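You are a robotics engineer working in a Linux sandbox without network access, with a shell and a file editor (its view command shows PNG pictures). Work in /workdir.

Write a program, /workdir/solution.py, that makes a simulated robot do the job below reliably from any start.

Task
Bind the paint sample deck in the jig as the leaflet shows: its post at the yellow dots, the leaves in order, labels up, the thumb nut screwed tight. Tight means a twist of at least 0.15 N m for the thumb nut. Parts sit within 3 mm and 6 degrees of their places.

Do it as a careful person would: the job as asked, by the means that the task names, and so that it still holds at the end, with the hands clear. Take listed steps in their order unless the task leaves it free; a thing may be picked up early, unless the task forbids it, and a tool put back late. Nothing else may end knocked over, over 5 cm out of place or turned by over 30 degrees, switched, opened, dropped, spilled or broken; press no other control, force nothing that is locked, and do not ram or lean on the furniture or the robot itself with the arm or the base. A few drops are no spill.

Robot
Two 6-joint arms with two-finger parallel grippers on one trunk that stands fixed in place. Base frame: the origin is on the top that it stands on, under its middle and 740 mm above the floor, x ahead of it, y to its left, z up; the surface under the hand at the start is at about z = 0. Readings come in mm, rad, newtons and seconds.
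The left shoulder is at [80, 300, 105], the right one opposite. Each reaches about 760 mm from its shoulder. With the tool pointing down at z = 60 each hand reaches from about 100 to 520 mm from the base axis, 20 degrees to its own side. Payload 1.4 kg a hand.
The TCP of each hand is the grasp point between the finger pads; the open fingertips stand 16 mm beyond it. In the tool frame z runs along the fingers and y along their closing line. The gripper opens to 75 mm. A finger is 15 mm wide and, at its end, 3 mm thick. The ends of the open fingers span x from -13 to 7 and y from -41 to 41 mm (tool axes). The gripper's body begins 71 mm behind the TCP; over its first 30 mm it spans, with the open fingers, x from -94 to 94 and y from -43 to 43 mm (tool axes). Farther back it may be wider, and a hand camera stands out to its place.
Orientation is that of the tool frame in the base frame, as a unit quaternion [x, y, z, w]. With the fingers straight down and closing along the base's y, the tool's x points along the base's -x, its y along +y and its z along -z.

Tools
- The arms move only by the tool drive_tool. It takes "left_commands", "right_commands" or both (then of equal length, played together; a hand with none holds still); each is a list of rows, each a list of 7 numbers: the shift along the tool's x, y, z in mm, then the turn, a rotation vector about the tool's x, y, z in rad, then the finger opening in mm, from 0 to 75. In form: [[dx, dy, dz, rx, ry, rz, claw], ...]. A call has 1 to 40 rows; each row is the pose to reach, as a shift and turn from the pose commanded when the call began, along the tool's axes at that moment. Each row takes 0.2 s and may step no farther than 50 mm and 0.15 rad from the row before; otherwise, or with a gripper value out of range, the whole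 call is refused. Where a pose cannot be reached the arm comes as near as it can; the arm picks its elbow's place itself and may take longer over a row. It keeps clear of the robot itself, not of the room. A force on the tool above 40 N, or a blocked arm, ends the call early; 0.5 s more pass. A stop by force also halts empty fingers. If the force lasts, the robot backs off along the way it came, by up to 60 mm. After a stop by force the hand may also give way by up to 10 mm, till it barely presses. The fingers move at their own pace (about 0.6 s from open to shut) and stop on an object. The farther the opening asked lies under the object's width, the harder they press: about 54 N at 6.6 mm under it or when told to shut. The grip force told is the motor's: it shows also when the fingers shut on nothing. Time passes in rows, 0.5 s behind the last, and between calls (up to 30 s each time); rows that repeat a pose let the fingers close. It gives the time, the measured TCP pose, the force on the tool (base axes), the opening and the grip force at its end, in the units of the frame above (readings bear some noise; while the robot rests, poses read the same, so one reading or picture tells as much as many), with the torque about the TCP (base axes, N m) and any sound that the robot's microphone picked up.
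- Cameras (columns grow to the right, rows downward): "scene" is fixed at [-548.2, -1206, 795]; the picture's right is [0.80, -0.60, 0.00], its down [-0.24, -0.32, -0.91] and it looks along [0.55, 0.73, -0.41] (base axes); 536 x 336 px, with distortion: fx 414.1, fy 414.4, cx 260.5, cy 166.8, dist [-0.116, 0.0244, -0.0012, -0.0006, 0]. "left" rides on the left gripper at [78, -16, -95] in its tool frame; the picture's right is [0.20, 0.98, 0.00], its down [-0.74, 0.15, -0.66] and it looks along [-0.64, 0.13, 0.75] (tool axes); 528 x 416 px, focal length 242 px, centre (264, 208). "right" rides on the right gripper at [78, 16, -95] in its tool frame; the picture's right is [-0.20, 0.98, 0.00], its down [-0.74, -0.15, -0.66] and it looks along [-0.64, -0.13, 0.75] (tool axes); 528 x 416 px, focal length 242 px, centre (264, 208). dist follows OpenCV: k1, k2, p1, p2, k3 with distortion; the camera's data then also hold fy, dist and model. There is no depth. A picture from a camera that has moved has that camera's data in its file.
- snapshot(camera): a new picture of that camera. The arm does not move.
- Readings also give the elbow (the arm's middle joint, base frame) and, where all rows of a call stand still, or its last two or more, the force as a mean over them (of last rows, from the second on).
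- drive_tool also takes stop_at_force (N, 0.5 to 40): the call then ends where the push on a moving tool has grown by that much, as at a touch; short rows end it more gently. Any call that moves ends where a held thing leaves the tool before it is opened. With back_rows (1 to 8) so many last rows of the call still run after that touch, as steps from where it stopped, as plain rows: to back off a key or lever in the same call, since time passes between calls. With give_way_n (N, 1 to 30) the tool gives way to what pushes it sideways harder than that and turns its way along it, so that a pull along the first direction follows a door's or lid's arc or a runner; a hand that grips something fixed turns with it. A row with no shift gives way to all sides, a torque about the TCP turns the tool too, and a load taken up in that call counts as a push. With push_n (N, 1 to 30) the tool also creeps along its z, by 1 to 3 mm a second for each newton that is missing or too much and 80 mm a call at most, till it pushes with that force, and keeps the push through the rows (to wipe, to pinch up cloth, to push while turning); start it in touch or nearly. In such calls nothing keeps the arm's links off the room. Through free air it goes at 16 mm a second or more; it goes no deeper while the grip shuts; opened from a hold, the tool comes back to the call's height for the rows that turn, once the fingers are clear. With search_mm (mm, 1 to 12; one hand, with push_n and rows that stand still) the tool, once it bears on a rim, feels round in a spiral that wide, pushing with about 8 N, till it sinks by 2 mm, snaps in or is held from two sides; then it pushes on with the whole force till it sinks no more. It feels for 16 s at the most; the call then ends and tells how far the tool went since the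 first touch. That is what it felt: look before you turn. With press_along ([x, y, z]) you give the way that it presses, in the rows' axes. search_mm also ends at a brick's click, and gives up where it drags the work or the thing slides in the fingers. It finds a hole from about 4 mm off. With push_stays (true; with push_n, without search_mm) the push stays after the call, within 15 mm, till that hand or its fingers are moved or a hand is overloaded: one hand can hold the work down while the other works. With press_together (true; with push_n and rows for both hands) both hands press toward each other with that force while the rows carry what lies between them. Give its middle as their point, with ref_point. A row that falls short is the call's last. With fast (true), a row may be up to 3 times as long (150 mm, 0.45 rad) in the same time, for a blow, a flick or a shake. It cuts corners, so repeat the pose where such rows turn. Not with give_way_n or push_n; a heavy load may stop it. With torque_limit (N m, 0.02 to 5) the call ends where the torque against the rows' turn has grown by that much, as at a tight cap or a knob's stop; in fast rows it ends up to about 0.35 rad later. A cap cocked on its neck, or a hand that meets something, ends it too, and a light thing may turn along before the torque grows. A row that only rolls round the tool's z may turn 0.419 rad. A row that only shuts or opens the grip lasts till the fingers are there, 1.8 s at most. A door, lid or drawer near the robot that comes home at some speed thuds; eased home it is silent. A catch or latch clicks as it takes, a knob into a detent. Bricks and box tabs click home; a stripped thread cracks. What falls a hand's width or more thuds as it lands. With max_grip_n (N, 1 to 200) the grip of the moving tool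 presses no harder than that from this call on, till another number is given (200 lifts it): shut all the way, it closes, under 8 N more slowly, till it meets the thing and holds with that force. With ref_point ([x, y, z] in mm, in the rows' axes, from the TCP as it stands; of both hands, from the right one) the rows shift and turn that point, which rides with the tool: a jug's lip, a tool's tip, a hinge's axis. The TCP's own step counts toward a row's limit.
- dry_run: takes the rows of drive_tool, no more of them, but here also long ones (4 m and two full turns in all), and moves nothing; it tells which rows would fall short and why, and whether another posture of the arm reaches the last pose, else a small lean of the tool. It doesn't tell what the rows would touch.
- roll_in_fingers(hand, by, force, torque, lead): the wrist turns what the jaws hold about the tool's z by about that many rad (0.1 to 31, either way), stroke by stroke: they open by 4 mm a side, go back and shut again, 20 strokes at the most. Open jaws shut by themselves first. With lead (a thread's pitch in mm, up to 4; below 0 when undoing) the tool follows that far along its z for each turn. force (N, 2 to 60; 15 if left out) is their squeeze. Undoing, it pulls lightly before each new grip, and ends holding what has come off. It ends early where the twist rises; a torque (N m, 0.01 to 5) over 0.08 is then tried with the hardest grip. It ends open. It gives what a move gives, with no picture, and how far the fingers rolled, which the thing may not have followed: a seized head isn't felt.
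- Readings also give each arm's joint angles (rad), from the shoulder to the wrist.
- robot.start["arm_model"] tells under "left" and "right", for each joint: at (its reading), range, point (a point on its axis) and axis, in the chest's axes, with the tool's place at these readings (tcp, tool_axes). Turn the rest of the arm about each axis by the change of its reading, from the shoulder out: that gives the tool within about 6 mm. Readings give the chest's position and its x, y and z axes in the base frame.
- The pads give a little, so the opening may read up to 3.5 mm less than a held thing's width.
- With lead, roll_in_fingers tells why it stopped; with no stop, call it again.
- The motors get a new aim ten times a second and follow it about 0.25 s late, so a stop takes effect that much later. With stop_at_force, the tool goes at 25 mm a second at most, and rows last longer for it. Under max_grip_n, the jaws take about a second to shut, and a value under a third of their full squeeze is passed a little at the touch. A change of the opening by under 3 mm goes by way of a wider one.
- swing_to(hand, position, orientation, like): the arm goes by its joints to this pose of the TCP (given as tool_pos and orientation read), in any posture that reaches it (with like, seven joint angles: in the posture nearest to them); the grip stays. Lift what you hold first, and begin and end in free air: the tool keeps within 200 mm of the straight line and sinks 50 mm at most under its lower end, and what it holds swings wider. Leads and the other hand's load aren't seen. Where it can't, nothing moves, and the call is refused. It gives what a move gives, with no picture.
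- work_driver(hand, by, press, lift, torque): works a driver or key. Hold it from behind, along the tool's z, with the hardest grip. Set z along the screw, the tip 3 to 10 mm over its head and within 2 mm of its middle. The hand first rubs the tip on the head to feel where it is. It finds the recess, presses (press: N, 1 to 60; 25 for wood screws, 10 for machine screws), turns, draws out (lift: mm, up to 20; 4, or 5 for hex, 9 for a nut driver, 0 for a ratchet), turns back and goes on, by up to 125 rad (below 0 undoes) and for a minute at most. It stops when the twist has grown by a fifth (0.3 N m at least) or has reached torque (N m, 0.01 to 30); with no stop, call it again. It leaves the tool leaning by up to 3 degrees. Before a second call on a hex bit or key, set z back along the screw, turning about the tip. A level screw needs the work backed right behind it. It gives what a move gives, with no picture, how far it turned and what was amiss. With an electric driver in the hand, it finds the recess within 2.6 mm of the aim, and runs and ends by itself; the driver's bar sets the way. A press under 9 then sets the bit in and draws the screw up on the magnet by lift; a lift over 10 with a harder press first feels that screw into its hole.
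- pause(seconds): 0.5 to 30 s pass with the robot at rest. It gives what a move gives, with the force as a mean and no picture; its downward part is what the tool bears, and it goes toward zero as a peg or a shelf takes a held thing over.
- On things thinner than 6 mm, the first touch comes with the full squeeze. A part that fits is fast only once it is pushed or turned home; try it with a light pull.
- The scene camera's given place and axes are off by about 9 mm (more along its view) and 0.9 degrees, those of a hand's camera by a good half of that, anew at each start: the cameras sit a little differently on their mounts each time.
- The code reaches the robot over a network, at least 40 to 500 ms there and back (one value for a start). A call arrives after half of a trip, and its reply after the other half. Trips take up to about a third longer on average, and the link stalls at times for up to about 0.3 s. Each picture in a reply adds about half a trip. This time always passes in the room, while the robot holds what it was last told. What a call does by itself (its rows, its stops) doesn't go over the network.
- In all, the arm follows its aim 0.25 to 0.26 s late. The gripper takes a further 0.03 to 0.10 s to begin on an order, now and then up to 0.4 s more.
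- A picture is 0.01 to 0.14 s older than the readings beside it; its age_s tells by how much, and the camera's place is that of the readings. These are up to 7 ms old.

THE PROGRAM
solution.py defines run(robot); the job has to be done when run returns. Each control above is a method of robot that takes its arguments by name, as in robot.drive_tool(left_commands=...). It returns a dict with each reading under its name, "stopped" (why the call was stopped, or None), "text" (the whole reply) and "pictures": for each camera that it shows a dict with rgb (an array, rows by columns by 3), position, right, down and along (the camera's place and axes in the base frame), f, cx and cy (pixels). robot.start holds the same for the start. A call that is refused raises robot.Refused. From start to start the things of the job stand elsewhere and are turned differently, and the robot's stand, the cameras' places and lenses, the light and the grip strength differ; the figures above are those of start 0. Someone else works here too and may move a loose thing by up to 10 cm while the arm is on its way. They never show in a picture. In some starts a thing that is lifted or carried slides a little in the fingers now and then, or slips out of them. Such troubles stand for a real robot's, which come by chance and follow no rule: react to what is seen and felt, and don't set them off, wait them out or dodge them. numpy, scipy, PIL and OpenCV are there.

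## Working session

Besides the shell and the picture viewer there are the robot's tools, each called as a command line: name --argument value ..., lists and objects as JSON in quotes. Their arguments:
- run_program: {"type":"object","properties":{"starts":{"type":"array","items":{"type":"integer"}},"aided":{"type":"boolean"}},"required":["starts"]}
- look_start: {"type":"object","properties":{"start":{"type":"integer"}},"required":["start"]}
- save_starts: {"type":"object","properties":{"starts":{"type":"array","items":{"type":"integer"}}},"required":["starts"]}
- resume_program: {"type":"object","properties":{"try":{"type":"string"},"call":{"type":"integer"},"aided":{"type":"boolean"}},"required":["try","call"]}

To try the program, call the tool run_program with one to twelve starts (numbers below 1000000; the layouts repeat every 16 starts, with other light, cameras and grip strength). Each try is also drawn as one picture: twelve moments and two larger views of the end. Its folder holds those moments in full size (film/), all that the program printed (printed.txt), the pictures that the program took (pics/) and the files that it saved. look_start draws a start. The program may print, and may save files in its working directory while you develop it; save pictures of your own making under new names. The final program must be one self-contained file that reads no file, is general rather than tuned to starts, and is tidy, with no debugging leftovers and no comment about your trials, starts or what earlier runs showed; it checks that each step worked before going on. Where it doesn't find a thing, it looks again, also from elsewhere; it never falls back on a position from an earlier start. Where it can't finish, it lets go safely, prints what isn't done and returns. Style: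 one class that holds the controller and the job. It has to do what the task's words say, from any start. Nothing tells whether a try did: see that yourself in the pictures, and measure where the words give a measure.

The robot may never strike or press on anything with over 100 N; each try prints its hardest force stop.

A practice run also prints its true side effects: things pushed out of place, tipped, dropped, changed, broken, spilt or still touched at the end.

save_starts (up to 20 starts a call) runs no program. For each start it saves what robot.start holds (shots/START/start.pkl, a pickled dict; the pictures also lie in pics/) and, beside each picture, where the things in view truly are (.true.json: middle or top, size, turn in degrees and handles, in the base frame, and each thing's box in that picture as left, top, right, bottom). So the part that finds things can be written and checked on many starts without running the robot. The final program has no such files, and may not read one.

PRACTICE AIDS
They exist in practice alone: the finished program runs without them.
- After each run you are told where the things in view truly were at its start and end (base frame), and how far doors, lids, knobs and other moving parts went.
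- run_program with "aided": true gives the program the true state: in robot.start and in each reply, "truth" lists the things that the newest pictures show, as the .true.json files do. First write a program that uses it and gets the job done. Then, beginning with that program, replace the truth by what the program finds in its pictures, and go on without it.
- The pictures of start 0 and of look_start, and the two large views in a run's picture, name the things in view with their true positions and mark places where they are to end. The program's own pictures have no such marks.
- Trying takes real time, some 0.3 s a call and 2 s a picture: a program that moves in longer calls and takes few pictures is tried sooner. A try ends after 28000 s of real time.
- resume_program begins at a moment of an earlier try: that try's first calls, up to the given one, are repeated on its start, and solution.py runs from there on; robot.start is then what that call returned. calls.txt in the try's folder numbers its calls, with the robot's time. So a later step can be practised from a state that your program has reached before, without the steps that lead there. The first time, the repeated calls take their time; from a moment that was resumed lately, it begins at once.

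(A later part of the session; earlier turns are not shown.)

```bash
cd /workdir && cat src/10_geom.py src/20_shapes.py src/30_view.py src/40_things.py
```

```text
"""Binds the paint sample deck: back cover, seven leaves, front cover, washer and thumb nut.

Lengths are in mm, angles in rad, poses are 4 x 4 matrices. The hand cameras fit edge models of the
parts to their pictures; one Kalman filter holds the parts' poses and the errors of arms and cameras.
"""
import contextlib
import functools
import itertools
from types import SimpleNamespace

import cv2
import numpy as np
from scipy.spatial import ConvexHull
from scipy.spatial.transform import Rotation

DEG = np.pi / 180
UP = np.array([0.0, 0.0, 1.0])
ORIGIN = np.zeros(3)


# ---------------------------------------------------------------- poses

def turn(vector):
    return cv2.Rodrigues(np.array(vector, float))[0]


def turn_of(matrix):
    return Rotation.from_matrix(matrix).as_rotvec()


def pose(place=ORIGIN, axes=None):
    T = np.eye(4)
    T[:3, 3] = place
    if axes is not None:
        T[:3, :3] = axes
    return T


def flat(x, y, z, heading=0.0):
    return pose((x, y, z), turn((0, 0, heading)))


def pointing_down(x, y, z, heading=0.0, pitch=0.0):
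    """A tool pose whose camera looks along the heading, the fingers leaning forward by the pitch."""
    return flat(x, y, z, heading) @ pose(axes=turn((0, np.pi - pitch, 0)))


def inverse(T):
    return pose(-T[:3, :3].T @ T[:3, 3], T[:3, :3].T)


def carry(T, points):
    return np.asarray(points, float) @ T[:3, :3].T + T[:3, 3]


def nudge(step):
    return pose(step[:3], turn(step[3:]))


def step_of(T):
    return np.concatenate([T[:3, 3], turn_of(T[:3, :3])])


def raised(T, height):
    return pose(height * UP) @ T


def heading_of(T):
    return np.arctan2(T[1, 0], T[0, 0])


def tilt_of(T):
    return np.arccos(np.clip(T[2, 2], -1, 1))


def wrap(angle):
    return (angle + np.pi) % (2 * np.pi) - np.pi


def length(v):
    return np.linalg.norm(v, axis=-1)


def unit(v):
    return v / np.maximum(length(v)[..., None], 1e-9)


# ---------------------------------------------------------------- arm kinematics

def forward(arm, q):
    """The tool's pose at these joint angles, and its Jacobian (base axes, about the TCP)."""
    R, shift = np.eye(3), ORIGIN
    axes, points = np.empty((6, 3)), np.empty((6, 3))
    for j in range(6):
        axes[j], points[j] = R @ arm.axis[j], R @ arm.point[j] + shift
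        R = R @ turn(arm.axis[j] * (q[j] - arm.rest[j]))
        shift = points[j] - R @ arm.point[j]
    T = pose(shift, R) @ arm.home
    return T, np.vstack([np.cross(axes, T[:3, 3] - points).T, axes.T])


def solve(arm, goal, q=None, margin=0.0):
    """Joint angles for a tool pose, kept a margin off their limits; out of reach, the place counts most."""
    if q is None:
        dx, dy = goal[:2, 3] - arm.point[0, :2]
        bearing = np.arctan2(dy, dx)
        q = arm.rest.copy()
        q[0] = bearing * arm.axis[0, 2]
        q[5] = wrap(heading_of(goal) + np.pi - bearing) * arm.axis[5, 2]
    weight = np.array([1, 1, 1, 50, 50, 50])
    low, high = arm.low + margin * np.array([1, 1, 3, 1, 1, 1]), arm.high - margin
    q = np.clip(q, low, high)
    for _ in range(30):
        T, J = forward(arm, q)
        miss = weight * np.concatenate([goal[:3, 3] - T[:3, 3], turn_of(goal[:3, :3] @ T[:3, :3].T)])
        J = J * weight[:, None]
        step = np.linalg.solve(J.T @ J + 9 * np.eye(6), J.T @ miss)
        J = J * ~(((q <= low) & (step < 0)) | ((q >= high) & (step > 0)))
        step = np.linalg.solve(J.T @ J + 9 * np.eye(6), J.T @ miss)
        q = np.clip(q + step * min(1.0, 0.5 / max(np.abs(step).max(), 1e-9)), low, high)
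        if np.abs(step).max() < 5e-5:
            break
    return q

# ---------------------------------------------------------------- edge models

def box(x, y, z):
    return np.array(list(itertools.product(x, y, z)), float)


def rounded_box(x, y, bottom, top, cut):
    return np.concatenate([box((-x + a, x - a), (-y + b, y - b), (bottom + c, top - c)) for a, b, c in cut * (1 - np.eye(3))])


def ring(x, y, z, radius, n=24):
    a = np.arange(n) * 2 * np.pi / n
    return np.c_[x + radius * np.cos(a), y + radius * np.sin(a), np.full(n, float(z))]


def oblong(x0, x1, y, z=0.0):
    return np.array([(x0, y, z), (x1, y, z), (x1, -y, z), (x0, -y, z)], float)


def make_shape(solids, marks=(), spacing=3.0):
    """Convex solids and outlines on their top, both as (tag, corners), kept as points along their edges."""
    edges, hulls = [], []
    for tag, corners in solids:
        hull = ConvexHull(corners)
        hulls.append((np.unique(hull.equations.round(6), axis=0), hull.points))
        for i, k in itertools.product(range(len(hull.neighbors)), range(3)):
            j = hull.neighbors[i, k]
            a, b = hull.equations[i, :3], hull.equations[j, :3]
            if tag and i < j and a @ b < 0.9999:
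                edges.append((tag, *hull.points[np.delete(hull.simplices[i], k)], a, b, a @ b > 0.94 or tag == "rounded"))
    for tag, outline in marks:
        edges += [(tag, p, q, UP, UP, False) for p, q in zip(outline, np.roll(outline, -1, 0))]
    rows = []
    for tag, p, q, a, b, smooth in edges:
        n = max(1, int(length(q - p) / spacing))
        rows += [(tag, p + (q - p) * (i + 0.5) / n, unit(q - p), a, b, smooth) for i in range(n)]
    names = ("tag", "point", "along", "face_a", "face_b", "smooth")
    return SimpleNamespace(solids=hulls, **dict(zip(names, map(np.array, zip(*rows)))))


def hidden_by(shape, points, eye):
    """Which points lie behind one of the shape's solids, seen from the eye (all in the shape's frame)."""
    hidden = np.zeros(len(points), bool)
    for planes, _ in shape.solids:
        rate = (eye - points) @ planes[:, :3].T
        rate = np.where(np.abs(rate) < 1e-9, 1e-9, rate)
        t = -(points @ planes[:, :3].T + planes[:, 3] + 0.05) / rate
        hidden |= np.where(rate < 0, t, 0).max(1).clip(0) < np.where(rate > 0, t, 1).min(1).clip(None, 1)
    return hidden


def distance_to(shape, points):
    """About how far each point lies outside the shape."""
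    return np.min([(points @ planes[:, :3].T + planes[:, 3]).max(1) for planes, _ in shape.solids], axis=0)


@functools.lru_cache(16)
def hand_shape(width):
    """The fingers at an opening and the gripper's body, in the tool's frame."""
    solids = [("", box((-70, 8), (-70, 70), (-85, -58)))]
    for side in (1, -1):
        def level(z, far, inner, outer):
            return [(x, side * (width / 2 + y), z) for x, y in ((6.8, inner), (far, inner), (6.8, outer), (far, inner + 1.5))]
        knee = level(-10.2, -28.6, 1.1, 7.4)
        solids += [("finger", np.array(level(16, -3.5, -0.1, 2.8) + [(-15.5, side * (width / 2 + 0.4), 5.2)] + knee)),
                   ("finger", np.array(knee + level(-48, -61, 3.0, 22.8))),
                   ("", np.array(level(-48, -61, 3.0, 22.8) + level(-58, -69, 3.3, 27)))]
    return make_shape(solids)


def hand_points(width):
    """Points on the fingers and under the gripper's body, in the tool's frame."""
    return np.r_[hand_shape(width).point, box(np.linspace(-94, 94, 20), np.linspace(-43, 43, 9), (-71,)),
                 box(np.linspace(-70, 8, 7), (-70, -55, 55, 70), (-58,))]


# A part's frame lies in the middle of its top face, the post's in its tip, the jig's under its middle; x points to the post.
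POST_X, POST_HEIGHT, THICK = 57.0, 36.0, 3.0
JIG_BASE, JIG_BED, JIG_STOP, JIG_TOP = 10.1, 26.7, 29.4, 60.8
PLATE = ("rim", box((-75, 75), (-23, 23), (-THICK, 0)))
HOLE = ("hole", ring(POST_X, 0, 0, 3.4, 16))
LEAF = make_shape([PLATE], [HOLE, ("label", oblong(-67.2, -42.8, 20.2))])
FRONT_COVER = make_shape([PLATE], [HOLE, ("label", oblong(-66.7, -43.3, 19.8))])
SHAFT = [np.r_[ring(0, 0, -POST_HEIGHT, 2.5), ring(0, 0, -14, 2.5)], np.r_[ring(0, 0, -14, 3), ring(0, 0, -1.3, 3), ring(0, 0, -0.3, 2)]]
POST = make_shape([("rounded", corners) for corners in SHAFT], spacing=1.2)
BACK_COVER = make_shape([PLATE] + [("rounded", corners + (POST_X, 0, POST_HEIGHT)) for corners in SHAFT])
WASHER = make_shape([("rim", np.r_[ring(0, 0, 0, 10.8, 32), ring(0, 0, -THICK, 10.8, 32)])], [("hole", ring(0, 0, 0, 3.35, 16))])
NUT = make_shape([("rim", np.r_[ring(0, 0, 0, 12.85, 32), ring(0, 0, -10, 12.85, 32)]),
                  ("", np.r_[ring(0, 0, -10, 6), ring(0, 0, -13, 6)])], [("hole", ring(0, 0, 0, 3.0, 16))])


def jig_shape(plates=0):
    """The jig, with as many plates in it as hide some of its edges."""
    solids = [("rounded", rounded_box(95.2, 45, 1.8, JIG_BASE, 1.55)), ("rounded", rounded_box(70.4, 17.9, 5, JIG_BED, 0.85))]
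    if plates:
        solids.append(("", box((-75.5, 75.5), (-23.5, 23.5), (JIG_BED - 1, JIG_BED + plates * THICK - 0.5))))
    for side in (1, -1):
        solids.append(("stop", box((side * 76.1, side * 85.2), (-11.8, 11.8), (JIG_BASE, JIG_STOP))))
        for ends, top in (((51.4, 65.1), 34.6), ((-51.5, -65.3), JIG_TOP)):
            profile = ((24, JIG_BASE), (24, top - 5.3), (27.1, top), (33, top), (33, JIG_BASE))
            solids.append(("guide", np.array([(x, side * y, z) for x in ends for y, z in profile])))
    return make_shape(solids, [("dot", ring(82.3, side * 30.2, JIG_BASE + 0.1, 8.2, 16)) for side in (1, -1)])


# ---------------------------------------------------------------- pictures (poses in the camera's frame)

GAMMA = 1.4


def make_view(picture):
    rgb = np.asarray(picture["rgb"], np.float32)[..., :3]
    return SimpleNamespace(rgb=rgb, f=picture["f"], centre=np.array([picture["cx"], picture["cy"]]) - 0.5,
                           size=np.array(rgb.shape[1::-1]), tone=cv2.GaussianBlur((rgb + 4) ** GAMMA, (0, 0), 0.6),
                           blocked=np.zeros(rgb.shape[:2], np.uint8), colours={})


def masked(view, blocked):
    return SimpleNamespace(**{**vars(view), "blocked": blocked, "colours": {}})


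def project(view, points):
    return view.f * points[..., :2] / np.maximum(points[..., 2:], 1.0) + view.centre


def in_sight(view, pixels):
    u, v = np.clip(pixels.round(), 0, view.size - 1).astype(int).T
    return ((pixels >= 2) & (pixels < view.size - 3)).all(-1) & (view.blocked[v, u] == 0)


def silhouette(view, shape, T, grow=0):
    """The pixels that a shape covers, grown or shrunk by some."""
    mask = np.zeros_like(view.blocked)
    for _, corners in shape.solids:
        points = carry(T, corners)
        if points[:, 2].min() > 5:
            cv2.fillConvexPoly(mask, cv2.convexHull((project(view, points) * 16).astype(np.int32)), 1, shift=4)
    disc = cv2.getStructuringElement(cv2.MORPH_ELLIPSE, (2 * abs(grow) + 1,) * 2)
    return (cv2.dilate if grow > 0 else cv2.erode)(mask, disc)


def sample(image, pixels):
    grid = pixels.reshape(-1, pixels.shape[-2], 2).astype(np.float32)
    values = cv2.remap(image, grid, None, cv2.INTER_LINEAR, borderMode=cv2.BORDER_CONSTANT)
    return values.reshape(pixels.shape[:-1] + image.shape[2:])


def visible_edges(view, shape, T, others=()):
    """Indices of the shape's edge points that the camera should see, past other (shape, pose) pairs."""
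    eye = inverse(T)[:3, 3]
    to_eye = unit(eye - shape.point)
    a, b = (to_eye * shape.face_a).sum(1), (to_eye * shape.face_b).sum(1)
    points = carry(T, shape.point)
    seen = np.where(shape.smooth, a * b < 0, np.maximum(a, b) > 0.02) & (points[:, 2] > 20)
    seen &= np.abs((to_eye * shape.along).sum(1)) < 0.97
    index = np.flatnonzero(seen & in_sight(view, project(view, points)))
    for other, place in ((shape, T), *others):
        back = inverse(place)
        index = index[~hidden_by(other, carry(back, points[index]), back[:3, 3])]
    return index


def finger_edges(view, shape, T):
    """The edge points on the outline of the fingers."""
    index = visible_edges(view, shape, T)
    index = index[shape.point[index, 2] > -42]
    u, v = project(view, carry(T, shape.point[index])).round().astype(int).T
    return index[silhouette(view, shape, T, -2)[v, u] == 0]


def match_edges(view, shape, T, index, reach):
    """For each edge point the picture's edge across it, within reach: its pixel, normal and strength."""
    points = carry(T, shape.point[index])
    pixels = project(view, points)
    along = unit(project(view, points + 0.1 * shape.along[index] @ T[:3, :3].T) - pixels)
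    normal = along[:, ::-1] * (1, -1)
    offsets = np.arange(-reach - 1.5, reach + 1.6, 0.5)
    line = pixels[:, None] + offsets[:, None] * normal[:, None]
    profile = sum(sample(view.tone, np.clip(line + k * along[:, None], 0, view.size - 1)) for k in (-1.2, 0, 1.2)) / 3
    change = (profile[:, 4:] - profile[:, :-4]) * profile.mean(1, keepdims=True) ** (0.5 / GAMMA - 1) / (2 * GAMMA)
    grey = change.mean(2, keepdims=True)
    strength = np.sqrt(grey[..., 0] ** 2 + 2.0 * ((change - grey) ** 2).sum(2))
    left, mid, right = strength[:, :-2], strength[:, 1:-1], strength[:, 2:]
    offsets = offsets[3:-3]
    score = np.sqrt(mid) * np.exp(-0.5 * (offsets / (0.7 * reach)) ** 2) * ((mid >= left) & (mid > right))
    rows, best = np.arange(len(index)), score.argmax(1)
    left, mid, right = left[rows, best], mid[rows, best], right[rows, best]
    shift = offsets[best] + 0.25 * (right - left) / np.maximum(2 * mid - left - right, 1e-6)
    found = score[rows, best] > 0
    return pixels + np.where(found, shift, 0)[:, None] * normal, normal, np.where(found, mid, 0)


def fit_edges(view, shape, start, spread, reach, select):
    """The shape's pose near a start of known covariance, from the edge points that select(pose) names.

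    Gives the pose, the curvature and slope of the picture's cost there, and which points were confirmed.
    """
    T, prior = start, np.linalg.inv(spread)
    for reach in np.maximum(reach * 0.75 ** np.arange(int(np.log(reach / 2) / 0.29) + 3), 2.0):
        index = select(T)
        if len(index) < 10:
            return None
        found, normal, strength = match_edges(view, shape, T, index, reach)
        for _ in range(2):
            points = carry(T, shape.point[index])
            miss = ((project(view, points) - found) * normal).sum(1)
            rate = np.c_[normal, -(normal * points[:, :2]).sum(1) / points[:, 2]] * (view.f / points[:, 2:]) @ T[:3, :3]
            J = np.c_[rate, np.cross(shape.point[index], rate)]
            weight = (np.minimum(strength, 1) / (1 + (miss / (0.25 * reach)) ** 2) / (0.35 * reach)) ** 2
            curvature, slope = J.T @ (J * weight[:, None]), J.T @ (weight * miss)
            step = -np.linalg.solve(curvature + prior, slope + prior @ step_of(inverse(start) @ T))
            T = T @ nudge(step)
    good = (np.abs(miss) < 0.8) & (strength > 0.45)
    return SimpleNamespace(pose=T, curvature=curvature, slope=slope + curvature @ step, index=index, good=good, quality=good.mean())


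# ---------------------------------------------------------------- colours

# Ranges of hue (degrees), saturation and brightness (1 is that of the picture's lighter parts).
COLOURS = {
    "purple": ((255, 295), (0.25, 2), (0.15, 9)), "blue": ((220, 240), (0.3, 2), (0.15, 9)),
    "teal": ((160, 192), (0.35, 2), (0.15, 9)), "green": ((98, 142), (0.28, 2), (0.15, 9)),
    "yellow": ((43, 66), (0.4, 2), (0.5, 9)), "orange": ((14, 31), (0.58, 2), (0.3, 9)),
    "red": ((-12, 12), (0.42, 2), (0.2, 9)), "jig blue": ((204, 221), (0.16, 0.66), (0.1, 9)),
    "brass": ((41, 74), (0.42, 2), (0.12, 9)),
    "dark": (None, (-1, 0.25), (-1, 0.62)), "white": (None, (-1, 0.24), (0.85, 9)), "any": (None, (-1, 2), (-1, 99))}
LEAF_ORDER = ("purple", "blue", "teal", "green", "yellow", "orange", "red")


def likeness(view, colour):
    """For each pixel, 1 where it has the colour, -1 where not and 0 where the hand is in the way."""
    if not view.colours:
        hue, saturation, brightness = cv2.split(cv2.cvtColor(cv2.GaussianBlur(view.rgb, (0, 0), 0.7), cv2.COLOR_RGB2HSV))
        view.colours["all"] = hue, saturation, brightness / np.percentile(brightness[view.blocked == 0], 75)
    if colour not in view.colours:
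        hue, saturation, brightness = view.colours["all"]
        hues, saturations, brightnesses = COLOURS[colour]
        inside = np.minimum(np.minimum(saturation - saturations[0], saturations[1] - saturation) / 0.06,
                            np.minimum(brightness - brightnesses[0], brightnesses[1] - brightness) / 0.08)
        if hues:
            off = np.abs((hue - np.mean(hues) + 180) % 360 - 180)
            inside = np.minimum(inside, (np.ptp(hues) / 2 - off) / 2.5)
        view.colours[colour] = (inside.clip(-1, 1) * (view.blocked == 0)).astype(np.float32)
    return view.colours[colour]


def colour_score(view, probes, poses):
    """For each pose, how well the picture has the probes' colours (up to 1), and how much of them it shows."""
    score = shown = 0.0
    for colour, weight, points in probes:
        pixels = project(view, points @ poses[:, :3, :3].transpose(0, 2, 1) + poses[:, None, :3, 3])
        score = score + weight * sample(likeness(view, colour), pixels).mean(1)
        shown = shown + abs(weight) * sample((view.blocked == 0).astype(np.float32), pixels).mean(1)
    return score, shown


def scatter(T, spread, n, random):
    """Random poses round a pose."""
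    steps = random.multivariate_normal(np.zeros(6), spread, n, method="cholesky")
    poses = np.tile(np.eye(4), (n, 1, 1))
    poses[:, :3, :3], poses[:, :3, 3] = Rotation.from_rotvec(steps[:, 3:]).as_matrix(), steps[:, :3]
    return T @ poses, steps


def colour_fit(view, probes, start, spread, random):
    """The pose near a start at which the colours fit best, by ever narrower random tries."""
    T, prior = start, np.linalg.inv(spread)
    for scale in (1.3, 0.8, 0.5, 0.3, 0.2, 0.1):
        poses, steps = scatter(T, spread * scale ** 2, 250, random)
        off = steps + step_of(inverse(start) @ T)
        score = colour_score(view, probes, poses)[0] - 0.004 * ((off @ prior) * off).sum(1)
        T = T @ nudge(steps[np.argsort(-score)[:8]].mean(0))
    return T


def grid(x, y, z=0.0):
    return box(np.linspace(*x), y, (z,))


def border(x, y, z=0.0):
    return np.r_[grid((-x + 6, x - 6, 10), (-y, y), z), box((-x, x), np.linspace(-y + 6, y - 6, 5), (z,))]


# Probes: a colour, the weight for (or against) it, and the points at which it should show. The main colour is first,
# and last is the mark that tells which way round a thing lies.
def leaf_probes(colour):
    return [(colour, 0.45, np.r_[grid((-39, 72, 8), (-20.5, 0, 20.5)), box((-72,), (-18, 0, 18), (0,))]),
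            (colour, -0.35, border(78, 26, -1.5)), (colour, -0.1, grid((-64, -46, 2), (-16, -6, 6, 16))),
            ("white", 0.1, grid((-64, -46, 2), (-16, -6, 6, 16)))]


FRONT_PROBES = [*[(colour, 0.08, box((10 * i - 30,), (-14, -5, 5, 14), (0,))) for i, colour in enumerate(LEAF_ORDER)],
                ("white", 0.3, np.r_[grid((39, 72, 4), (-20, -9, 9, 20)), grid((-38, 30, 5), (-20, 20))]),
                ("white", -0.14, grid((-64, -46, 2), (-16, 0, 16)))]
BACK_PROBES = [("dark", 0.45, grid((-72, 72, 9), (-20.5, -8, 8, 20.5))), ("dark", -0.4, border(78, 26.5, -1.5)),
               ("brass", 0.15, box((POST_X,), (0,), (8, 14, 20, 26, 31)))]
WASHER_PROBES = [("dark", 0.55, np.r_[ring(0, 0, 0, 6, 8), ring(0, 0, 0, 9.5, 12)]), ("dark", -0.45, ring(0, 0, -1.5, 14.5, 16))]
NUT_PROBES = [("brass", 0.55, np.r_[ring(0, 0, 0, 6.5, 8), ring(0, 0, 0, 11, 12), ring(0, 0, -9, 11, 12)]),
              ("brass", -0.45, ring(0, 0, -5, 20, 16))]
POST_PROBES = [("any", 1.0, box((0,), (0,), (0, -3, -6, -9)))]
JIG_PROBES = [("jig blue", 0.45, np.r_[grid((-91, 68, 9), (-41, -30, 30, 41), JIG_BASE), box((-91, 91), (-15, 0, 15), (JIG_BASE,))]),
              ("jig blue", -0.35, border(100, 50, 4)), ("yellow", 0.2, box((80, 86), (-33, -28, 28, 33), (JIG_BASE,)))]

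# The jig, the post as it stands in the jig, then the parts in the order in which the leaflet stacks them.
THINGS = [("jig", jig_shape(), JIG_PROBES), ("post", POST, POST_PROBES), ("back cover", BACK_COVER, BACK_PROBES),
          *[(colour + " leaf", LEAF, leaf_probes(colour)) for colour in LEAF_ORDER],
          ("front cover", FRONT_COVER, FRONT_PROBES), ("washer", WASHER, WASHER_PROBES), ("thumb nut", NUT, NUT_PROBES)]
```

```bash
cd /workdir && cat src/50_arm.py
```

```text
# ---------------------------------------------------------------- the controller and the job

OPEN, GAP, SQUEEZE, FIRM = 75.0, 19.0, 25.0, 50.0
PILOT, PRESS, TWIST, STEPS = 3.0, 6.0, 0.3, 20
TIP = np.array([1.6, 0.0, 16.0])
MARGIN, LEAST_BEND = 2 * DEG, 25 * DEG
FRICTION = np.array([0.24, 0.6, 0.5, 0.32, 0.32, 0.31]) * DEG
SCATTER = np.array([0.08, 0.15, 0.15, 0.15, 0.1, 0.1]) * DEG
PLAY_WIDTH = 0.15 * DEG
SHIFTED = np.array([2.0, 2.0, 2.0, DEG, DEG, 1.5 * DEG])
LYING = np.array([5.0, 5.0, 8.0, 7 * DEG, 7 * DEG, 8 * DEG])
LEVEL = np.array([1.0, 1.0, 0.05, 0.01, 0.01, 1.0])
FLOOR = np.array([0.15, 0.15, 0.25, 0.15 * DEG, 0.15 * DEG, 0.08 * DEG])

# What the filter holds of each arm, with its first guess and uncertainty: joint offsets, sag, gear play,
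# an error that changes from place to place, the arm's place on the trunk and the camera's on its mount.
LOCAL = np.array([0.06, 0.09, 0.09, 0.12, 0.12, 0.12]) * DEG
ARM_GUESS = np.r_[np.zeros(6), np.array([0, -0.3, -0.1, -0.2, -0.7, 0, -0.12, -0.02, -0.02, -0.02, -0.02, 0]) * DEG, np.zeros(18)]
ARM_SPREAD = np.r_[np.array([0.7, 0.7, 0.7, 3, 3, 3]) * DEG, np.full(6, 0.5 * DEG), np.full(6, 0.07 * DEG), LOCAL,
                   4.0, 4.0, 4.0, np.full(3, 0.3 * DEG), 4.0, 4.0, 7.0, np.full(3, 0.45 * DEG)]


# Places from which to look over the table: the arm, the tool's x, y, z and its heading in degrees.
LOOKOUTS = [(0, 230, 255, 170, -10), (1, 330, -190, 170, 10), (1, 190, -220, 150, 10), (1, 460, -200, 150, 10),
            (1, 230, -290, 150, -85), (1, 180, -190, 150, 100), (1, 250, -60, 160, 30), (0, 260, 90, 160, -20),
            (0, 250, 400, 160, 20), (0, 170, 150, 150, -80), (0, 200, 300, 150, 85)]


def in_work_area(points):
    """Whether points lie over the table, short of the leaflet."""
    return (np.abs(points[..., :2] - (360, 70)) < (320, 470)).all(-1) & ~(points[..., :2] > (465, -80)).all(-1)


def intrusion(points):
    """How far points reach into the room that is left to the leaflet ahead, and to the tub on the right."""
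    x, y, z = points.T
    return np.array([np.minimum(y + 105, x - 385 - 0.5 * z).max(), np.min([x - 222, -330 - y, 100 - z], axis=0).max()])


def require(condition, trouble):
    if not condition:
        raise RuntimeError(trouble)


class DeckBinder:
    def __init__(self, robot):
        self.robot = robot
        self.state, self.spread = np.zeros(0), np.zeros((0, 0))
        self.arms = [self.make_arm(name) for name in ("left", "right")]
        self.things = [self.make_thing(*entry) for entry in THINGS]
        self.jig, self.post, *self.parts = self.things
        self.back, self.washer, self.nut = self.parts[0], self.parts[-2], self.parts[-1]
        self.stack, self.due = [], self.back
        self.random = np.random.default_rng(0)
        self.take_readings(robot.start)
        for arm in self.arms:
            arm.lever = forward(arm, arm.rest)[1][:3]

    def make_slots(self, guess, sigma):
        first = len(self.state)
        self.state = np.r_[self.state, guess]
        self.spread = np.diag(np.r_[np.diag(self.spread), np.square(sigma)])
        return np.arange(first, len(self.state))

    def make_arm(self, name):
        start = self.robot.start
        model, picture = start["arm_model"][name], start["pictures"][name]
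        chest = pose(start["chest position"], np.transpose(start["chest axes"]))
        real = length(np.array(model["axis"])) > 0.5
        low, high = np.array(model["range"])[real].T
        low[2] = max(low[2], LEAST_BEND)

        def frame(place, axes):
            return pose(place, Rotation.from_matrix(np.transpose(axes)).as_matrix())

        camera = frame(picture["position"], [picture[axis] for axis in ("right", "down", "along")])
        rest = np.array(model["at"])[real]
        return SimpleNamespace(
            name=name, rest=rest, low=low, high=high, point=carry(chest, np.array(model["point"])[real]),
            axis=unit(np.array(model["axis"])[real]) @ chest[:3, :3].T, home=chest @ frame(model["tcp"], model["tool_axes"]),
            mount=inverse(self.read_pose(start, name)) @ camera, slots=self.make_slots(ARM_GUESS, ARM_SPREAD),
            q=rest, lag=np.zeros(6), side=np.zeros(6), band=np.array([-FRICTION, FRICTION]),
            aim=OPEN, width=OPEN, span=0.0, held=None, source=None, view=None, calibrated=False)

    def make_thing(self, name, shape, probes):
        return SimpleNamespace(name=name, shape=shape, probes=probes, round=shape is WASHER or shape is NUT,
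                               width={"washer": 22.0, "thumb nut": 26.0}.get(name, 46.0), height=13.0 if shape is NUT else THICK,
                               base=None, parent=None, last=None, sought=set(), tries=0, slots=self.make_slots(np.zeros(6), np.zeros(6)))

    # ------------------------------------------------------------ readings and motion

    @staticmethod
    def read_pose(reply, name):
        return pose(reply[name + "_tool_pos"], Rotation.from_quat(reply[name + "_orientation"]).as_matrix())

    @staticmethod
    def fell_short(reply):
        return bool(reply["stopped"]) or "out of reach" in reply["text"]

    def take_readings(self, reply):
        for arm in self.arms:
            q = solve(arm, self.read_pose(reply, arm.name), arm.q, -8 * DEG)
            moved = q - arm.q
            arm.q, arm.lag, arm.width = q, arm.lag - moved, reply[arm.name + "_width"]
            if np.abs(moved).max() > 0.04 * DEG:
                arm.side = np.clip(arm.side + moved / PLAY_WIDTH, -1, 1)
                keep, local = np.exp(-length(moved) / (25 * DEG)), arm.slots[18:24]
                self.state[local] *= keep
                self.spread[local] *= keep
                self.spread[:, local] *= keep
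                self.spread[local, local] += (1 - keep ** 2) * LOCAL ** 2
        return reply

    def tool(self, arm, state=None, q=None):
        """Where the tool truly is at these joint readings. The joints' offsets cost little in place at the rest pose."""
        q = arm.q if q is None else q
        offset, sag, play, local, stand = (self.state if state is None else state)[arm.slots[:30]].reshape(5, 6)
        error = offset + sag * forward(arm, q)[1][2] / 300 + play * arm.side + local
        axes = turn(stand[3:])
        shift = stand[:3] - arm.lever @ offset + arm.home[:3, 3] - axes @ arm.home[:3, 3]
        return pose(shift, axes) @ forward(arm, q + error)[0]

    def posture(self, arm, goal, seed=None, margin=MARGIN):
        """The joint readings that truly put the tool at a pose. Both they and the true angles keep within the limits."""
        q = solve(arm, goal, seed, margin)
        goal = forward(arm, q)[0]
        for _ in range(2):
            q = solve(arm, goal @ inverse(self.tool(arm, q=q)) @ forward(arm, q)[0], q, margin)
        return q

    def reaches(self, arm, *goals, margin=MARGIN):
        misses = (step_of(inverse(goal) @ self.tool(arm, q=self.posture(arm, goal, margin=margin))) for goal in goals)
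        return all(length(miss[:3]) < 1.5 and length(miss[3:]) < 0.3 * DEG for miss in misses)

    @staticmethod
    def loads(arm, q):
        """How much more than usual each joint's friction is: the shoulder's grows with the reach."""
        return np.array([1, 0.1 + abs(forward(arm, q)[1][2, 1]) / 320, 1, 1, 1, 1])

    def follow(self, arm, postures, width=None, touching=False, **options):
        """Moves through the postures, each joint's command leading by what its friction takes."""
        arm.aim = arm.aim if width is None else width
        start, q, lag, commands = arm.q, arm.q, arm.lag, []
        for goal in postures:
            moving, band = np.abs(goal - q) > 0.03 * DEG, arm.band * self.loads(arm, goal)
            lag = np.where(moving, np.where(goal > q, band[1], band[0]), (lag + band.mean(0)) / 2)
            q = np.where(moving, goal, q)
            commands.append(np.clip(q + lag, arm.low + 1e-3, arm.high - 1e-3))
        reply = self.send(arm, commands, **options)
        if not touching and len(postures) <= 3 and not self.fell_short(reply):
            for row, asked in enumerate((q < start, q > start)):
                arm.band[row] += 0.3 * asked * np.clip(arm.lag / self.loads(arm, q) - arm.band[row], -FRICTION, FRICTION)
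        return reply

    def send(self, arm, commands, **options):
        """Sends commanded postures as rows, in as few calls as the limits on rows allow."""
        while True:
            back, rows, last = inverse(forward(arm, arm.q + arm.lag)[0]), [], np.zeros(6)
            for command in commands[:40]:
                step = step_of(back @ forward(arm, command)[0])
                if length(step[3:]) > 2.4:
                    break
                n = int(max(length(step[:3] - last[:3]) / 48, length(step[3:] - last[3:]) / 0.146)) + 1
                if len(rows) + n > 40:
                    break
                rows += [[*map(float, last + (step - last) * (i + 1) / n), float(arm.aim)] for i in range(n)]
                last, reached, commands = step, command, commands[1:]
            arm.lag = reached - arm.q
            reply = self.take_readings(self.robot.drive_tool(**{arm.name + "_commands": rows}, **options))
            if self.fell_short(reply):
                self.resume(arm, reply)
            if arm.held and arm.width < arm.span - 5:
                self.lose(arm.held, "slipped out of the fingers")
            if self.fell_short(reply) or not commands:
                return reply

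    def resume(self, arm, reply):
        """Commands the pose at which the arm stands, so that the command is known again."""
        arm.lag = np.zeros(6)
        with contextlib.suppress(self.robot.Refused):
            self.take_readings(self.robot.swing_to(hand=arm.name, position=reply[arm.name + "_tool_pos"], orientation=reply[
                arm.name + "_orientation"], like=reply[arm.name + "_joint angles"]))

    def line(self, arm, start, goal, q, stride=25.0):
        """Postures along a straight line of the tool."""
        step = step_of(inverse(start) @ goal)
        n = int(max(length(step[:3]) / stride, length(step[3:]) / (0.004 * stride))) + 1
        postures = []
        for i in range(1, n + 1):
            q = self.posture(arm, start @ nudge(step * i / n), q, MARGIN / 3)
            postures.append(q)
        return postures

    def slide(self, arm, goal, stride=25.0, **options):
        return self.follow(arm, self.line(arm, self.tool(arm), goal, arm.q, stride), **options)

    def arc(self, arm, first, last):
        """Postures from one to another by the joints, without a dip between them."""
        J = forward(arm, (first + last) / 2)[1]
        n = int(max(length(J[:3] @ (last - first)) / 38, length(J[3:] @ (last - first)) / 0.125, np.abs(last - first).max() / 0.14)) + 1
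        z_first, z_last = (forward(arm, q)[0][2, 3] for q in (first, last))
        postures = []
        for share in np.r_[np.arange(1, n) / n, 1 - 0.3 / n, 1.0]:
            q = first + share * (last - first)
            T = forward(arm, q)[0]
            postures.append(solve(arm, raised(T, z_first + share * (z_last - z_first) - T[2, 3]), q, MARGIN / 2))
        return postures

    def route(self, arm, goal, height=82.0):
        """Postures that lift hand and load to a height, go over to the goal and down to it. A wide swing is drawn in."""
        start, points = self.tool(arm), hand_points(arm.width if arm.held else OPEN)
        if arm.held:
            points = np.r_[points, carry(inverse(self.in_hand(arm)), arm.held.shape.point)]
        above_start, above_goal = (raised(T, max(0.0, height - carry(T, points)[:, 2].min())) for T in (start, goal))
        allowed = np.maximum(intrusion(carry(above_start, points)), intrusion(carry(above_goal, points))).clip(0) + 5

        def excess(way):
            return max(0.0, *((intrusion(carry(self.tool(arm, q=q), points)) - allowed).max() for q in way))

        postures = [arm.q] + (self.line(arm, start, above_start, arm.q) if above_start[2, 3] > start[2, 3] + 3 else [])
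        first, last = postures[-1], self.posture(arm, above_goal)
        way = self.arc(arm, first, last)
        halfway = forward(arm, way[len(way) // 2])[0]
        for share in (1.0, 0.85, 0.7, 0.55):
            if excess(way) > 0:
                halfway[:2, 3] = share * (start + goal)[:2, 3] / 2 + (1 - share) * arm.point[0, :2]
                middle = solve(arm, halfway, (first + last) / 2, MARGIN)
                way = min(way, self.arc(arm, first, middle) + self.arc(arm, middle, last), key=excess)
        if above_goal[2, 3] > goal[2, 3]:
            way += self.line(arm, above_goal, goal, last, 15.0)
        return postures[1:] + way

    def travel(self, arm, goal, height=82.0, **options):
        postures = self.route(arm, goal, height)
        reply = self.follow(arm, postures, **options)
        require(not self.fell_short(reply) or np.abs(arm.q - postures[-1]).max() < 3 * DEG, f"the {arm.name} arm's way is blocked")

    def point_rates(self, arm, point):
        """How each joint moves a point of the tool and turns the tool."""
        T, J = forward(arm, arm.q)
        return np.vstack([J[:3] + np.cross(J[3:].T, T[:3, :3] @ point).T, J[3:]])

    def sink_way(self, arm, point):
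        """How the shoulder moves a point of the tool for each millimetre that it lifts it."""
        rate = self.point_rates(arm, point)[:3, 1]
        return rate / rate[2]

    def sink(self, arm, point, depth):
        """Lowers a point of the tool by the shoulder alone, while their friction holds the other joints still."""
        step = -depth / self.point_rates(arm, point)[2, 1] * np.eye(6)[1]
        self.follow(arm, [arm.q + share * step for share in np.linspace(0, 1, int(abs(depth) / 2) + 3)[1:]], touching=True)

    def settle(self, arm, goal, point, across, down, angle, tries):
        """Brings a point of the tool onto its goal in small steps, moving only the joints that are worth it.

        Its miss across is taken along the way that it would sink.
        """
        scale = np.diag(1 / np.array([across, across, down, angle, angle, angle]))
        scale[:2, 2] = -self.sink_way(arm, point)[:2] / across
        for _ in range(tries):
            T, J = self.tool(arm), scale @ self.point_rates(arm, point)
            miss = scale @ np.r_[carry(goal, point) - carry(T, point), turn_of(goal[:3, :3] @ T[:3, :3].T)]
            if max(length(miss[:2]), abs(miss[2]), length(miss[3:])) < 1:
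                return
            plans = []
            for used in itertools.product((0, 1), repeat=6):
                step = np.linalg.solve((J * used).T @ (J * used) + np.eye(6) / (3 * DEG) ** 2, (J * used).T @ miss)
                step = np.clip(arm.q + step, arm.low + MARGIN / 3, arm.high - MARGIN / 3) - arm.q
                doubt = SCATTER * used * np.where(step * arm.side < 0, 1.5, 1.0)
                plans.append((((J @ step - miss) ** 2).sum() + 0.25 * ((J * doubt) ** 2).sum(), step))
            step = min(plans, key=lambda plan: plan[0])[1]
            if np.abs(step).max() < 0.03 * DEG:
                return
            play = self.state[arm.slots[12:18]] * (np.sign(step) - arm.side) * (step != 0)
            self.follow(arm, [arm.q + step - play] * 2)
```

```bash
cd /workdir && cat src/60_see.py src/62_track.py src/70_find.py
```

```text
    # ------------------------------------------------------------ what is known of things

    def placed(self, thing, state=None):
        """A thing's pose in the base frame; it rides with its parent, a hand or the jig."""
        state = self.state if state is None else state
        return self.frame_of(thing.parent, state) @ thing.base @ nudge(state[thing.slots])

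    def frame_of(self, parent, state=None):
        if parent is None:
            return np.eye(4)
        return self.placed(parent, state) if parent is self.jig else self.tool(parent, state)

    def camera(self, arm, state=None):
        state = self.state if state is None else state
        return self.tool(arm, state) @ arm.mount @ nudge(state[arm.slots[30:]])

    def assume(self, thing, T, sigma, parent=None):
        """Forgets what was known of a thing and takes it to be at a pose, give or take sigma."""
        thing.base, thing.parent = inverse(self.frame_of(parent)) @ T, parent
        self.state[thing.slots] = self.spread[thing.slots] = self.spread[:, thing.slots] = 0
        self.loosen(thing, sigma)

    def loosen(self, thing, sigma):
        self.spread[thing.slots, thing.slots] += np.square(sigma)

    def linearise(self, predict, slots, state):
        T = predict(state)
        rates, back = np.zeros((6, len(state))), inverse(T)
        for i in slots:
            rates[:, i] = step_of(back @ predict(state + 1e-5 * (np.arange(len(state)) == i))) / 1e-5
        return T, rates

    def learn(self, predict, slots, fit, floor, limit=np.inf):
        """Kalman update with a fitted pose, unless its surprise exceeds the limit. Tells whether it was made."""
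        soften = np.linalg.inv(np.eye(6) + fit.curvature * np.square(floor))
        curvature, slope = soften @ fit.curvature, soften @ fit.slope
        state = self.state
        for _ in range(3):
            T, rates = self.linearise(predict, slots, state)
            miss = step_of(inverse(T) @ fit.pose) + rates @ (state - self.state)
            relief = np.linalg.inv(np.eye(6) + curvature @ rates @ self.spread @ rates.T)
            pull = relief @ (curvature @ miss - slope)
            state = self.state + self.spread @ rates.T @ pull
        if pull @ (miss - np.linalg.solve(curvature + 1e-3 * np.eye(6), slope)) > limit:
            return False
        link = self.spread @ rates.T
        self.state, self.spread = state, self.spread - link @ relief @ curvature @ link.T
        self.spread = (self.spread + self.spread.T) / 2
        return True

    # ------------------------------------------------------------ looking

    def picture(self, arm, reply=None):
        reply = reply or self.robot.snapshot(camera=arm.name)
        view = make_view(reply["pictures"][arm.name])
        view.arm, arm.view = arm, view
        if not arm.calibrated and arm.width > OPEN - 2:
            arm.calibrated = self.calibrate_mount(arm, view)
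        to_camera = inverse(self.camera(arm))
        view.blocked = silhouette(view, hand_shape(arm.width), to_camera @ self.tool(arm), 3)
        red, _, blue = np.median(view.rgb[view.blocked > 0], axis=0) + 1  # the grey hand tells the colour cast
        view.rgb = view.rgb * np.float32((red / blue) ** np.array([-0.4, 0.0, 0.4]))
        load = silhouette(view, arm.held.shape, to_camera @ self.placed(arm.held), 2) if arm.held else 0
        view.past_load = masked(view, view.blocked | load)
        return view

    def calibrate_mount(self, arm, view):
        """Learns how the camera sits on the gripper from the outline of the open fingers."""
        def predict(state):
            return inverse(self.camera(arm, state)) @ self.tool(arm, state)

        shape = hand_shape(arm.width)
        T, rates = self.linearise(predict, arm.slots[30:], self.state)
        spread, best = rates @ self.spread @ rates.T, None
        for attempt in range(40):
            start = T @ nudge(self.random.multivariate_normal(np.zeros(6), spread) * min(attempt, 1.3))
            fit = fit_edges(view, shape, start, spread, 20, lambda T: finger_edges(view, shape, T))
            if fit and (best is None or fit.quality > best.quality):
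                best = fit
            if best and best.quality > 0.8:
                break
        return bool(best) and best.quality > 0.6 and self.learn(predict, arm.slots[30:], best, FLOOR)

    def fit_thing(self, view, thing, start, spread, coarse, reach=5):
        """Fits a thing's edges near a pose, if wanted its colours first. Gives the fit only where both agree."""
        to_camera = inverse(self.camera(view.arm))
        others = [(other.shape, to_camera @ self.placed(other)) for other in (self.jig, self.due)
                  if other is not thing and other.base is not None and (other is self.jig or other.parent)]

        def select(T):
            return visible_edges(view, thing.shape, T, others)

        plain, probes = view if thing is view.arm.held else view.past_load, thing.probes
        if thing is self.jig:
            probes = [(colour, weight, points[~hidden_by(thing.shape, points, inverse(start)[:3, 3])]) for colour, weight, points in probes]
            probes = [probe for probe in probes if len(probe[2]) > 2]
        if coarse:
            start = colour_fit(plain, probes, start, spread, self.random)
        fit = fit_edges(view, thing.shape, start, spread, reach, select)
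        if fit is None:
            return None
        (score,), (shown,) = colour_score(plain, probes, fit.pose[None])
        fit.colour, fit.shown = score / max(shown, 0.05), shown
        fit.merit = (fit.quality - 0.3) * fit.colour * np.sqrt(shown)
        return fit if fit.quality > 0.5 and shown > 0.1 and (fit.colour > 0.2 or (thing.round and fit.quality > 0.75)) else None

    def relative(self, view, thing):
        """A thing's pose before the camera as a function of the filter's state, and the slots that this depends on."""
        slots = np.unique(np.r_[view.arm.slots, thing.slots, thing.parent.slots if thing.parent else []]).astype(int)
        return (lambda state: inverse(self.camera(view.arm, state)) @ self.placed(thing, state)), slots

    def best_fit(self, view, thing, T, spread, best=None):
        """Fits a thing in ever wider ways, until a fit is good."""
        tries = (0.3, False, 5), (1.0, True, 5), (1.0, False, 10), (1.0, True, 5), (2.0, False, 16), (2.0, True, 5)
        for slack, coarse, reach in tries[:1 if thing is self.post else None]:
            if best and best.quality > 0.75:
                break
            fit = self.fit_thing(view, thing, T, spread + np.diag(np.square(slack * SHIFTED)), coarse, reach)
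            if fit and (best is None or fit.quality > best.quality + 0.03):
                best = fit
        return best

    def track(self, view, thing):
        """Finds a thing in the picture near where it is expected, and learns from that."""
        predict, slots = self.relative(view, thing)
        if colour_score(view, thing.probes, predict(self.state)[None])[1][0] < 0.2:
            return None
        T, rates = self.linearise(predict, slots, self.state)
        best = self.best_fit(view, thing, T, rates @ self.spread @ rates.T)
        if thing is self.post:
            return best if best and best.quality > 0.7 and self.learn(predict, slots, best, FLOOR, 16) else None
        if best and not self.learn(predict, slots, best, FLOOR, 25):
            self.loosen(thing, 3 * (SHIFTED * LEVEL if thing is self.jig else SHIFTED))
            self.learn(predict, slots, best, FLOOR)
        return best

    def search(self, view, thing, poses, spread, reverse):
        """Sound fits of a thing, the best first, from the likeliest of many poses and if wanted from their reverse."""
        to_camera, fits = inverse(self.camera(view.arm)), []
        score = colour_score(view if thing is view.arm.held else view.past_load, thing.probes, to_camera @ poses)[0]
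        for _ in range(4):
            i = score.argmax()
            if score[i] < 0.2:
                break
            for heading in (0, np.pi)[:1 + reverse]:
                fits.append(self.fit_thing(view, thing, to_camera @ poses[i] @ flat(0, 0, 0, heading), spread, True))
            score[length(poses[:, :3, 3] - poses[i, :3, 3]) < (15 if thing.round else 30)] = -1
        fits = [self.best_fit(view, thing, fit.pose, spread, fit) for fit in fits if fit and fit.colour > 0.35]
        least = 1.2 if thing.round or thing is self.back else 1.45
        return sorted((fit for fit in fits if fit.quality > 0.6 and fit.quality + fit.colour > least), key=lambda fit: -fit.merit)

    def spot(self, view, thing):
        """Seeks a thing anywhere on the table in this picture. A part that was lost may lie high or aslant."""
        colour, _, points = thing.probes[0]
        v, u = np.nonzero(cv2.blur(likeness(view.past_load, colour), (3, 3)) > 0.5)
        camera, height = self.camera(view.arm), 0.0 if thing is self.jig else 16.0
        rays = np.c_[(np.c_[u, v] - view.centre) / view.f, np.ones(len(u))] @ camera[:3, :3].T
        rays /= np.minimum(rays[:, 2:], -1e-3)
        ways = rays * (height + points[0, 2] - camera[2, 3])
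        near = np.flatnonzero((length(ways) < (350 if thing.round else 480)) & in_work_area(camera[:3, 3] + ways))
        if len(near) < 25:
            return False
        n, lost = 2500 if thing.round else 8000, thing.last is not None and thing is not self.jig
        aslant = (lost or thing is self.nut) * (self.random.random(n) < 0.7)
        axes = Rotation.from_rotvec(np.outer(self.random.uniform(-np.pi, np.pi, n), UP)) * Rotation.from_rotvec(
            self.random.normal(size=(n, 3)) * np.outer(aslant, (20 * DEG, (20 if thing.round else 10) * DEG, 0)))
        heights = height + points[0, 2] + lost * aslant * self.random.uniform(-12, 50, n)
        poses = np.tile(np.eye(4), (n, 1, 1))
        poses[:, :3, :3] = axes.as_matrix()
        poses[:, :3, 3] = camera[:3, 3] + rays[self.random.choice(near, n)] * (heights - camera[2, 3])[:, None] - axes.apply(
            points[self.random.integers(len(points), size=n)])
        sigma = LYING * LEVEL if thing is self.jig else LYING * (1, 1, 1, 2, 2, 1) if thing is self.nut or lost else LYING
        for fit in self.search(view, thing, poses, np.diag(np.square(sigma + SHIFTED * 2)), not thing.round):
            T = camera @ fit.pose
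            if unit(fit.pose[:3, 3]) @ fit.pose[:3, 2] < -0.35 and in_work_area(T[:3, 3]) and -15 < T[2, 3] < 90:
                mark, shown = colour_score(view.past_load, thing.probes[-1:], fit.pose[None])
                self.assume(thing, flat(*T[:2, 3], height, heading_of(T)), sigma * (3, 3, 1 + 2 * lost, 1 + lost, 1 + lost, 1))
                if fit.shown > 0.6 and shown > 0.45 * abs(thing.probes[-1][1]) and mark > -0.7 * shown and self.learn(
                        *self.relative(view, thing), fit, FLOOR, 25):
                    return True
                thing.base = None
                break
        return False

    def regain(self, view, thing):
        """Seeks the held part where it may have slid or swung to in the fingers."""
        T, pivot = self.placed(thing), pose(carry(self.in_hand(view.arm), TIP - 5 * UP))
        sigma = np.array([6, 6, 6, 8 * DEG, 15 * DEG, (70 if view.arm.span < 10 else 8) * DEG])
        poses = scatter(T @ pivot, np.diag(np.square(sigma)), 6000, self.random)[0] @ inverse(pivot)
        for fit in self.search(view, thing, poses, np.diag(np.square(3 * SHIFTED)), False):
            found = self.camera(view.arm) @ fit.pose
            if distance_to(thing.shape, carry(inverse(found) @ self.tool(view.arm), [TIP - 5 * UP]))[0] < 12:
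                self.assume(thing, found, 3 * SHIFTED, view.arm)
                self.learn(*self.relative(view, thing), fit, FLOOR)
                print("  REGAINED", (step_of(inverse(T) @ found) / (1, 1, 1, DEG, DEG, DEG)).round())  # DEV
                return fit
        return None

    def lose(self, thing, trouble):
        """Gives up what was believed of a thing's place, and the step in hand with it."""
        thing.last, thing.sought = thing.last if thing.base is None else self.placed(thing)[:3, 3], set()
        for part in self.parts:
            if part is thing or (part.parent is thing and part not in self.stack):
                part.base = part.parent = None
        for arm in self.arms:
            arm.held = None if arm.held is thing else arm.held
        thing.base = None
        raise RuntimeError(f"the {thing.name} {trouble}")

    def confirm(self, arm, thing):
        """Looks at a part before it is gripped. Tells whether it lies as believed, or else was found anew near by."""
        view = self.picture(arm)
        fit = self.track(view, thing)
        if fit and (thing.round or thing is self.back or fit.quality > 0.85 - 0.05 * thing.tries):
            return True
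        thing.last = self.placed(thing)[:3, 3]
        if not self.spot(view, thing):
            self.lose(thing, "isn't where it was")
        return False

    def lookout(self, arm, x, y, z, heading):
        """The most upright tool pose that the arm reaches at this place, if any."""
        poses = (pointing_down(x, y, z, heading, pitch * DEG) for pitch in range(0, 61, 5))
        return next((T for T in poses if self.reaches(arm, T, margin=4 * DEG)), None)

    def park(self, arm):
        """Sends an arm back to its own side, clear of everything. Tells whether it had to move."""
        x, y, z = self.tool(arm)[:3, 3]
        away = y / arm.point[0, 1] < 0.8 or x > 330 or z < 90
        if away:
            self.travel(arm, pointing_down(250, arm.point[0, 1], 130), 95)
        return away

    def make_room(self, arm):
        return self.park(self.arms[arm is self.arms[0]])

    def survey(self, place):
        """Looks from one place for all that isn't yet in the jig."""
        arm = self.arms[place[0]]
        goal = self.lookout(arm, *place[1:4], place[4] * DEG)
        for thing in self.things:
            thing.sought.add(place)
        if goal is None:
            return
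        if goal[1, 3] / arm.point[0, 1] < 0.6:
            self.make_room(arm)
        self.travel(arm, goal, 105, width=None if arm.held else OPEN)
        view = self.picture(arm)
        for thing in (self.jig, *self.parts):
            if thing.parent is None:
                (self.spot if thing.base is None else self.track)(view, thing)

    def find(self, thing):
        """Looks round the table until the thing's place is known, first near where it was last."""
        places = LOOKOUTS if thing.last is None else sorted(LOOKOUTS, key=lambda place: length(
            thing.last[:2] - carry(flat(*place[1:4], place[4] * DEG), (30, 0, 0))[:2]))
        for place in places:
            if thing.base is None and place not in thing.sought:
                self.survey(place)
        thing.sought = set()
        require(thing.base is not None, f"the {thing.name} isn't to be seen")
```

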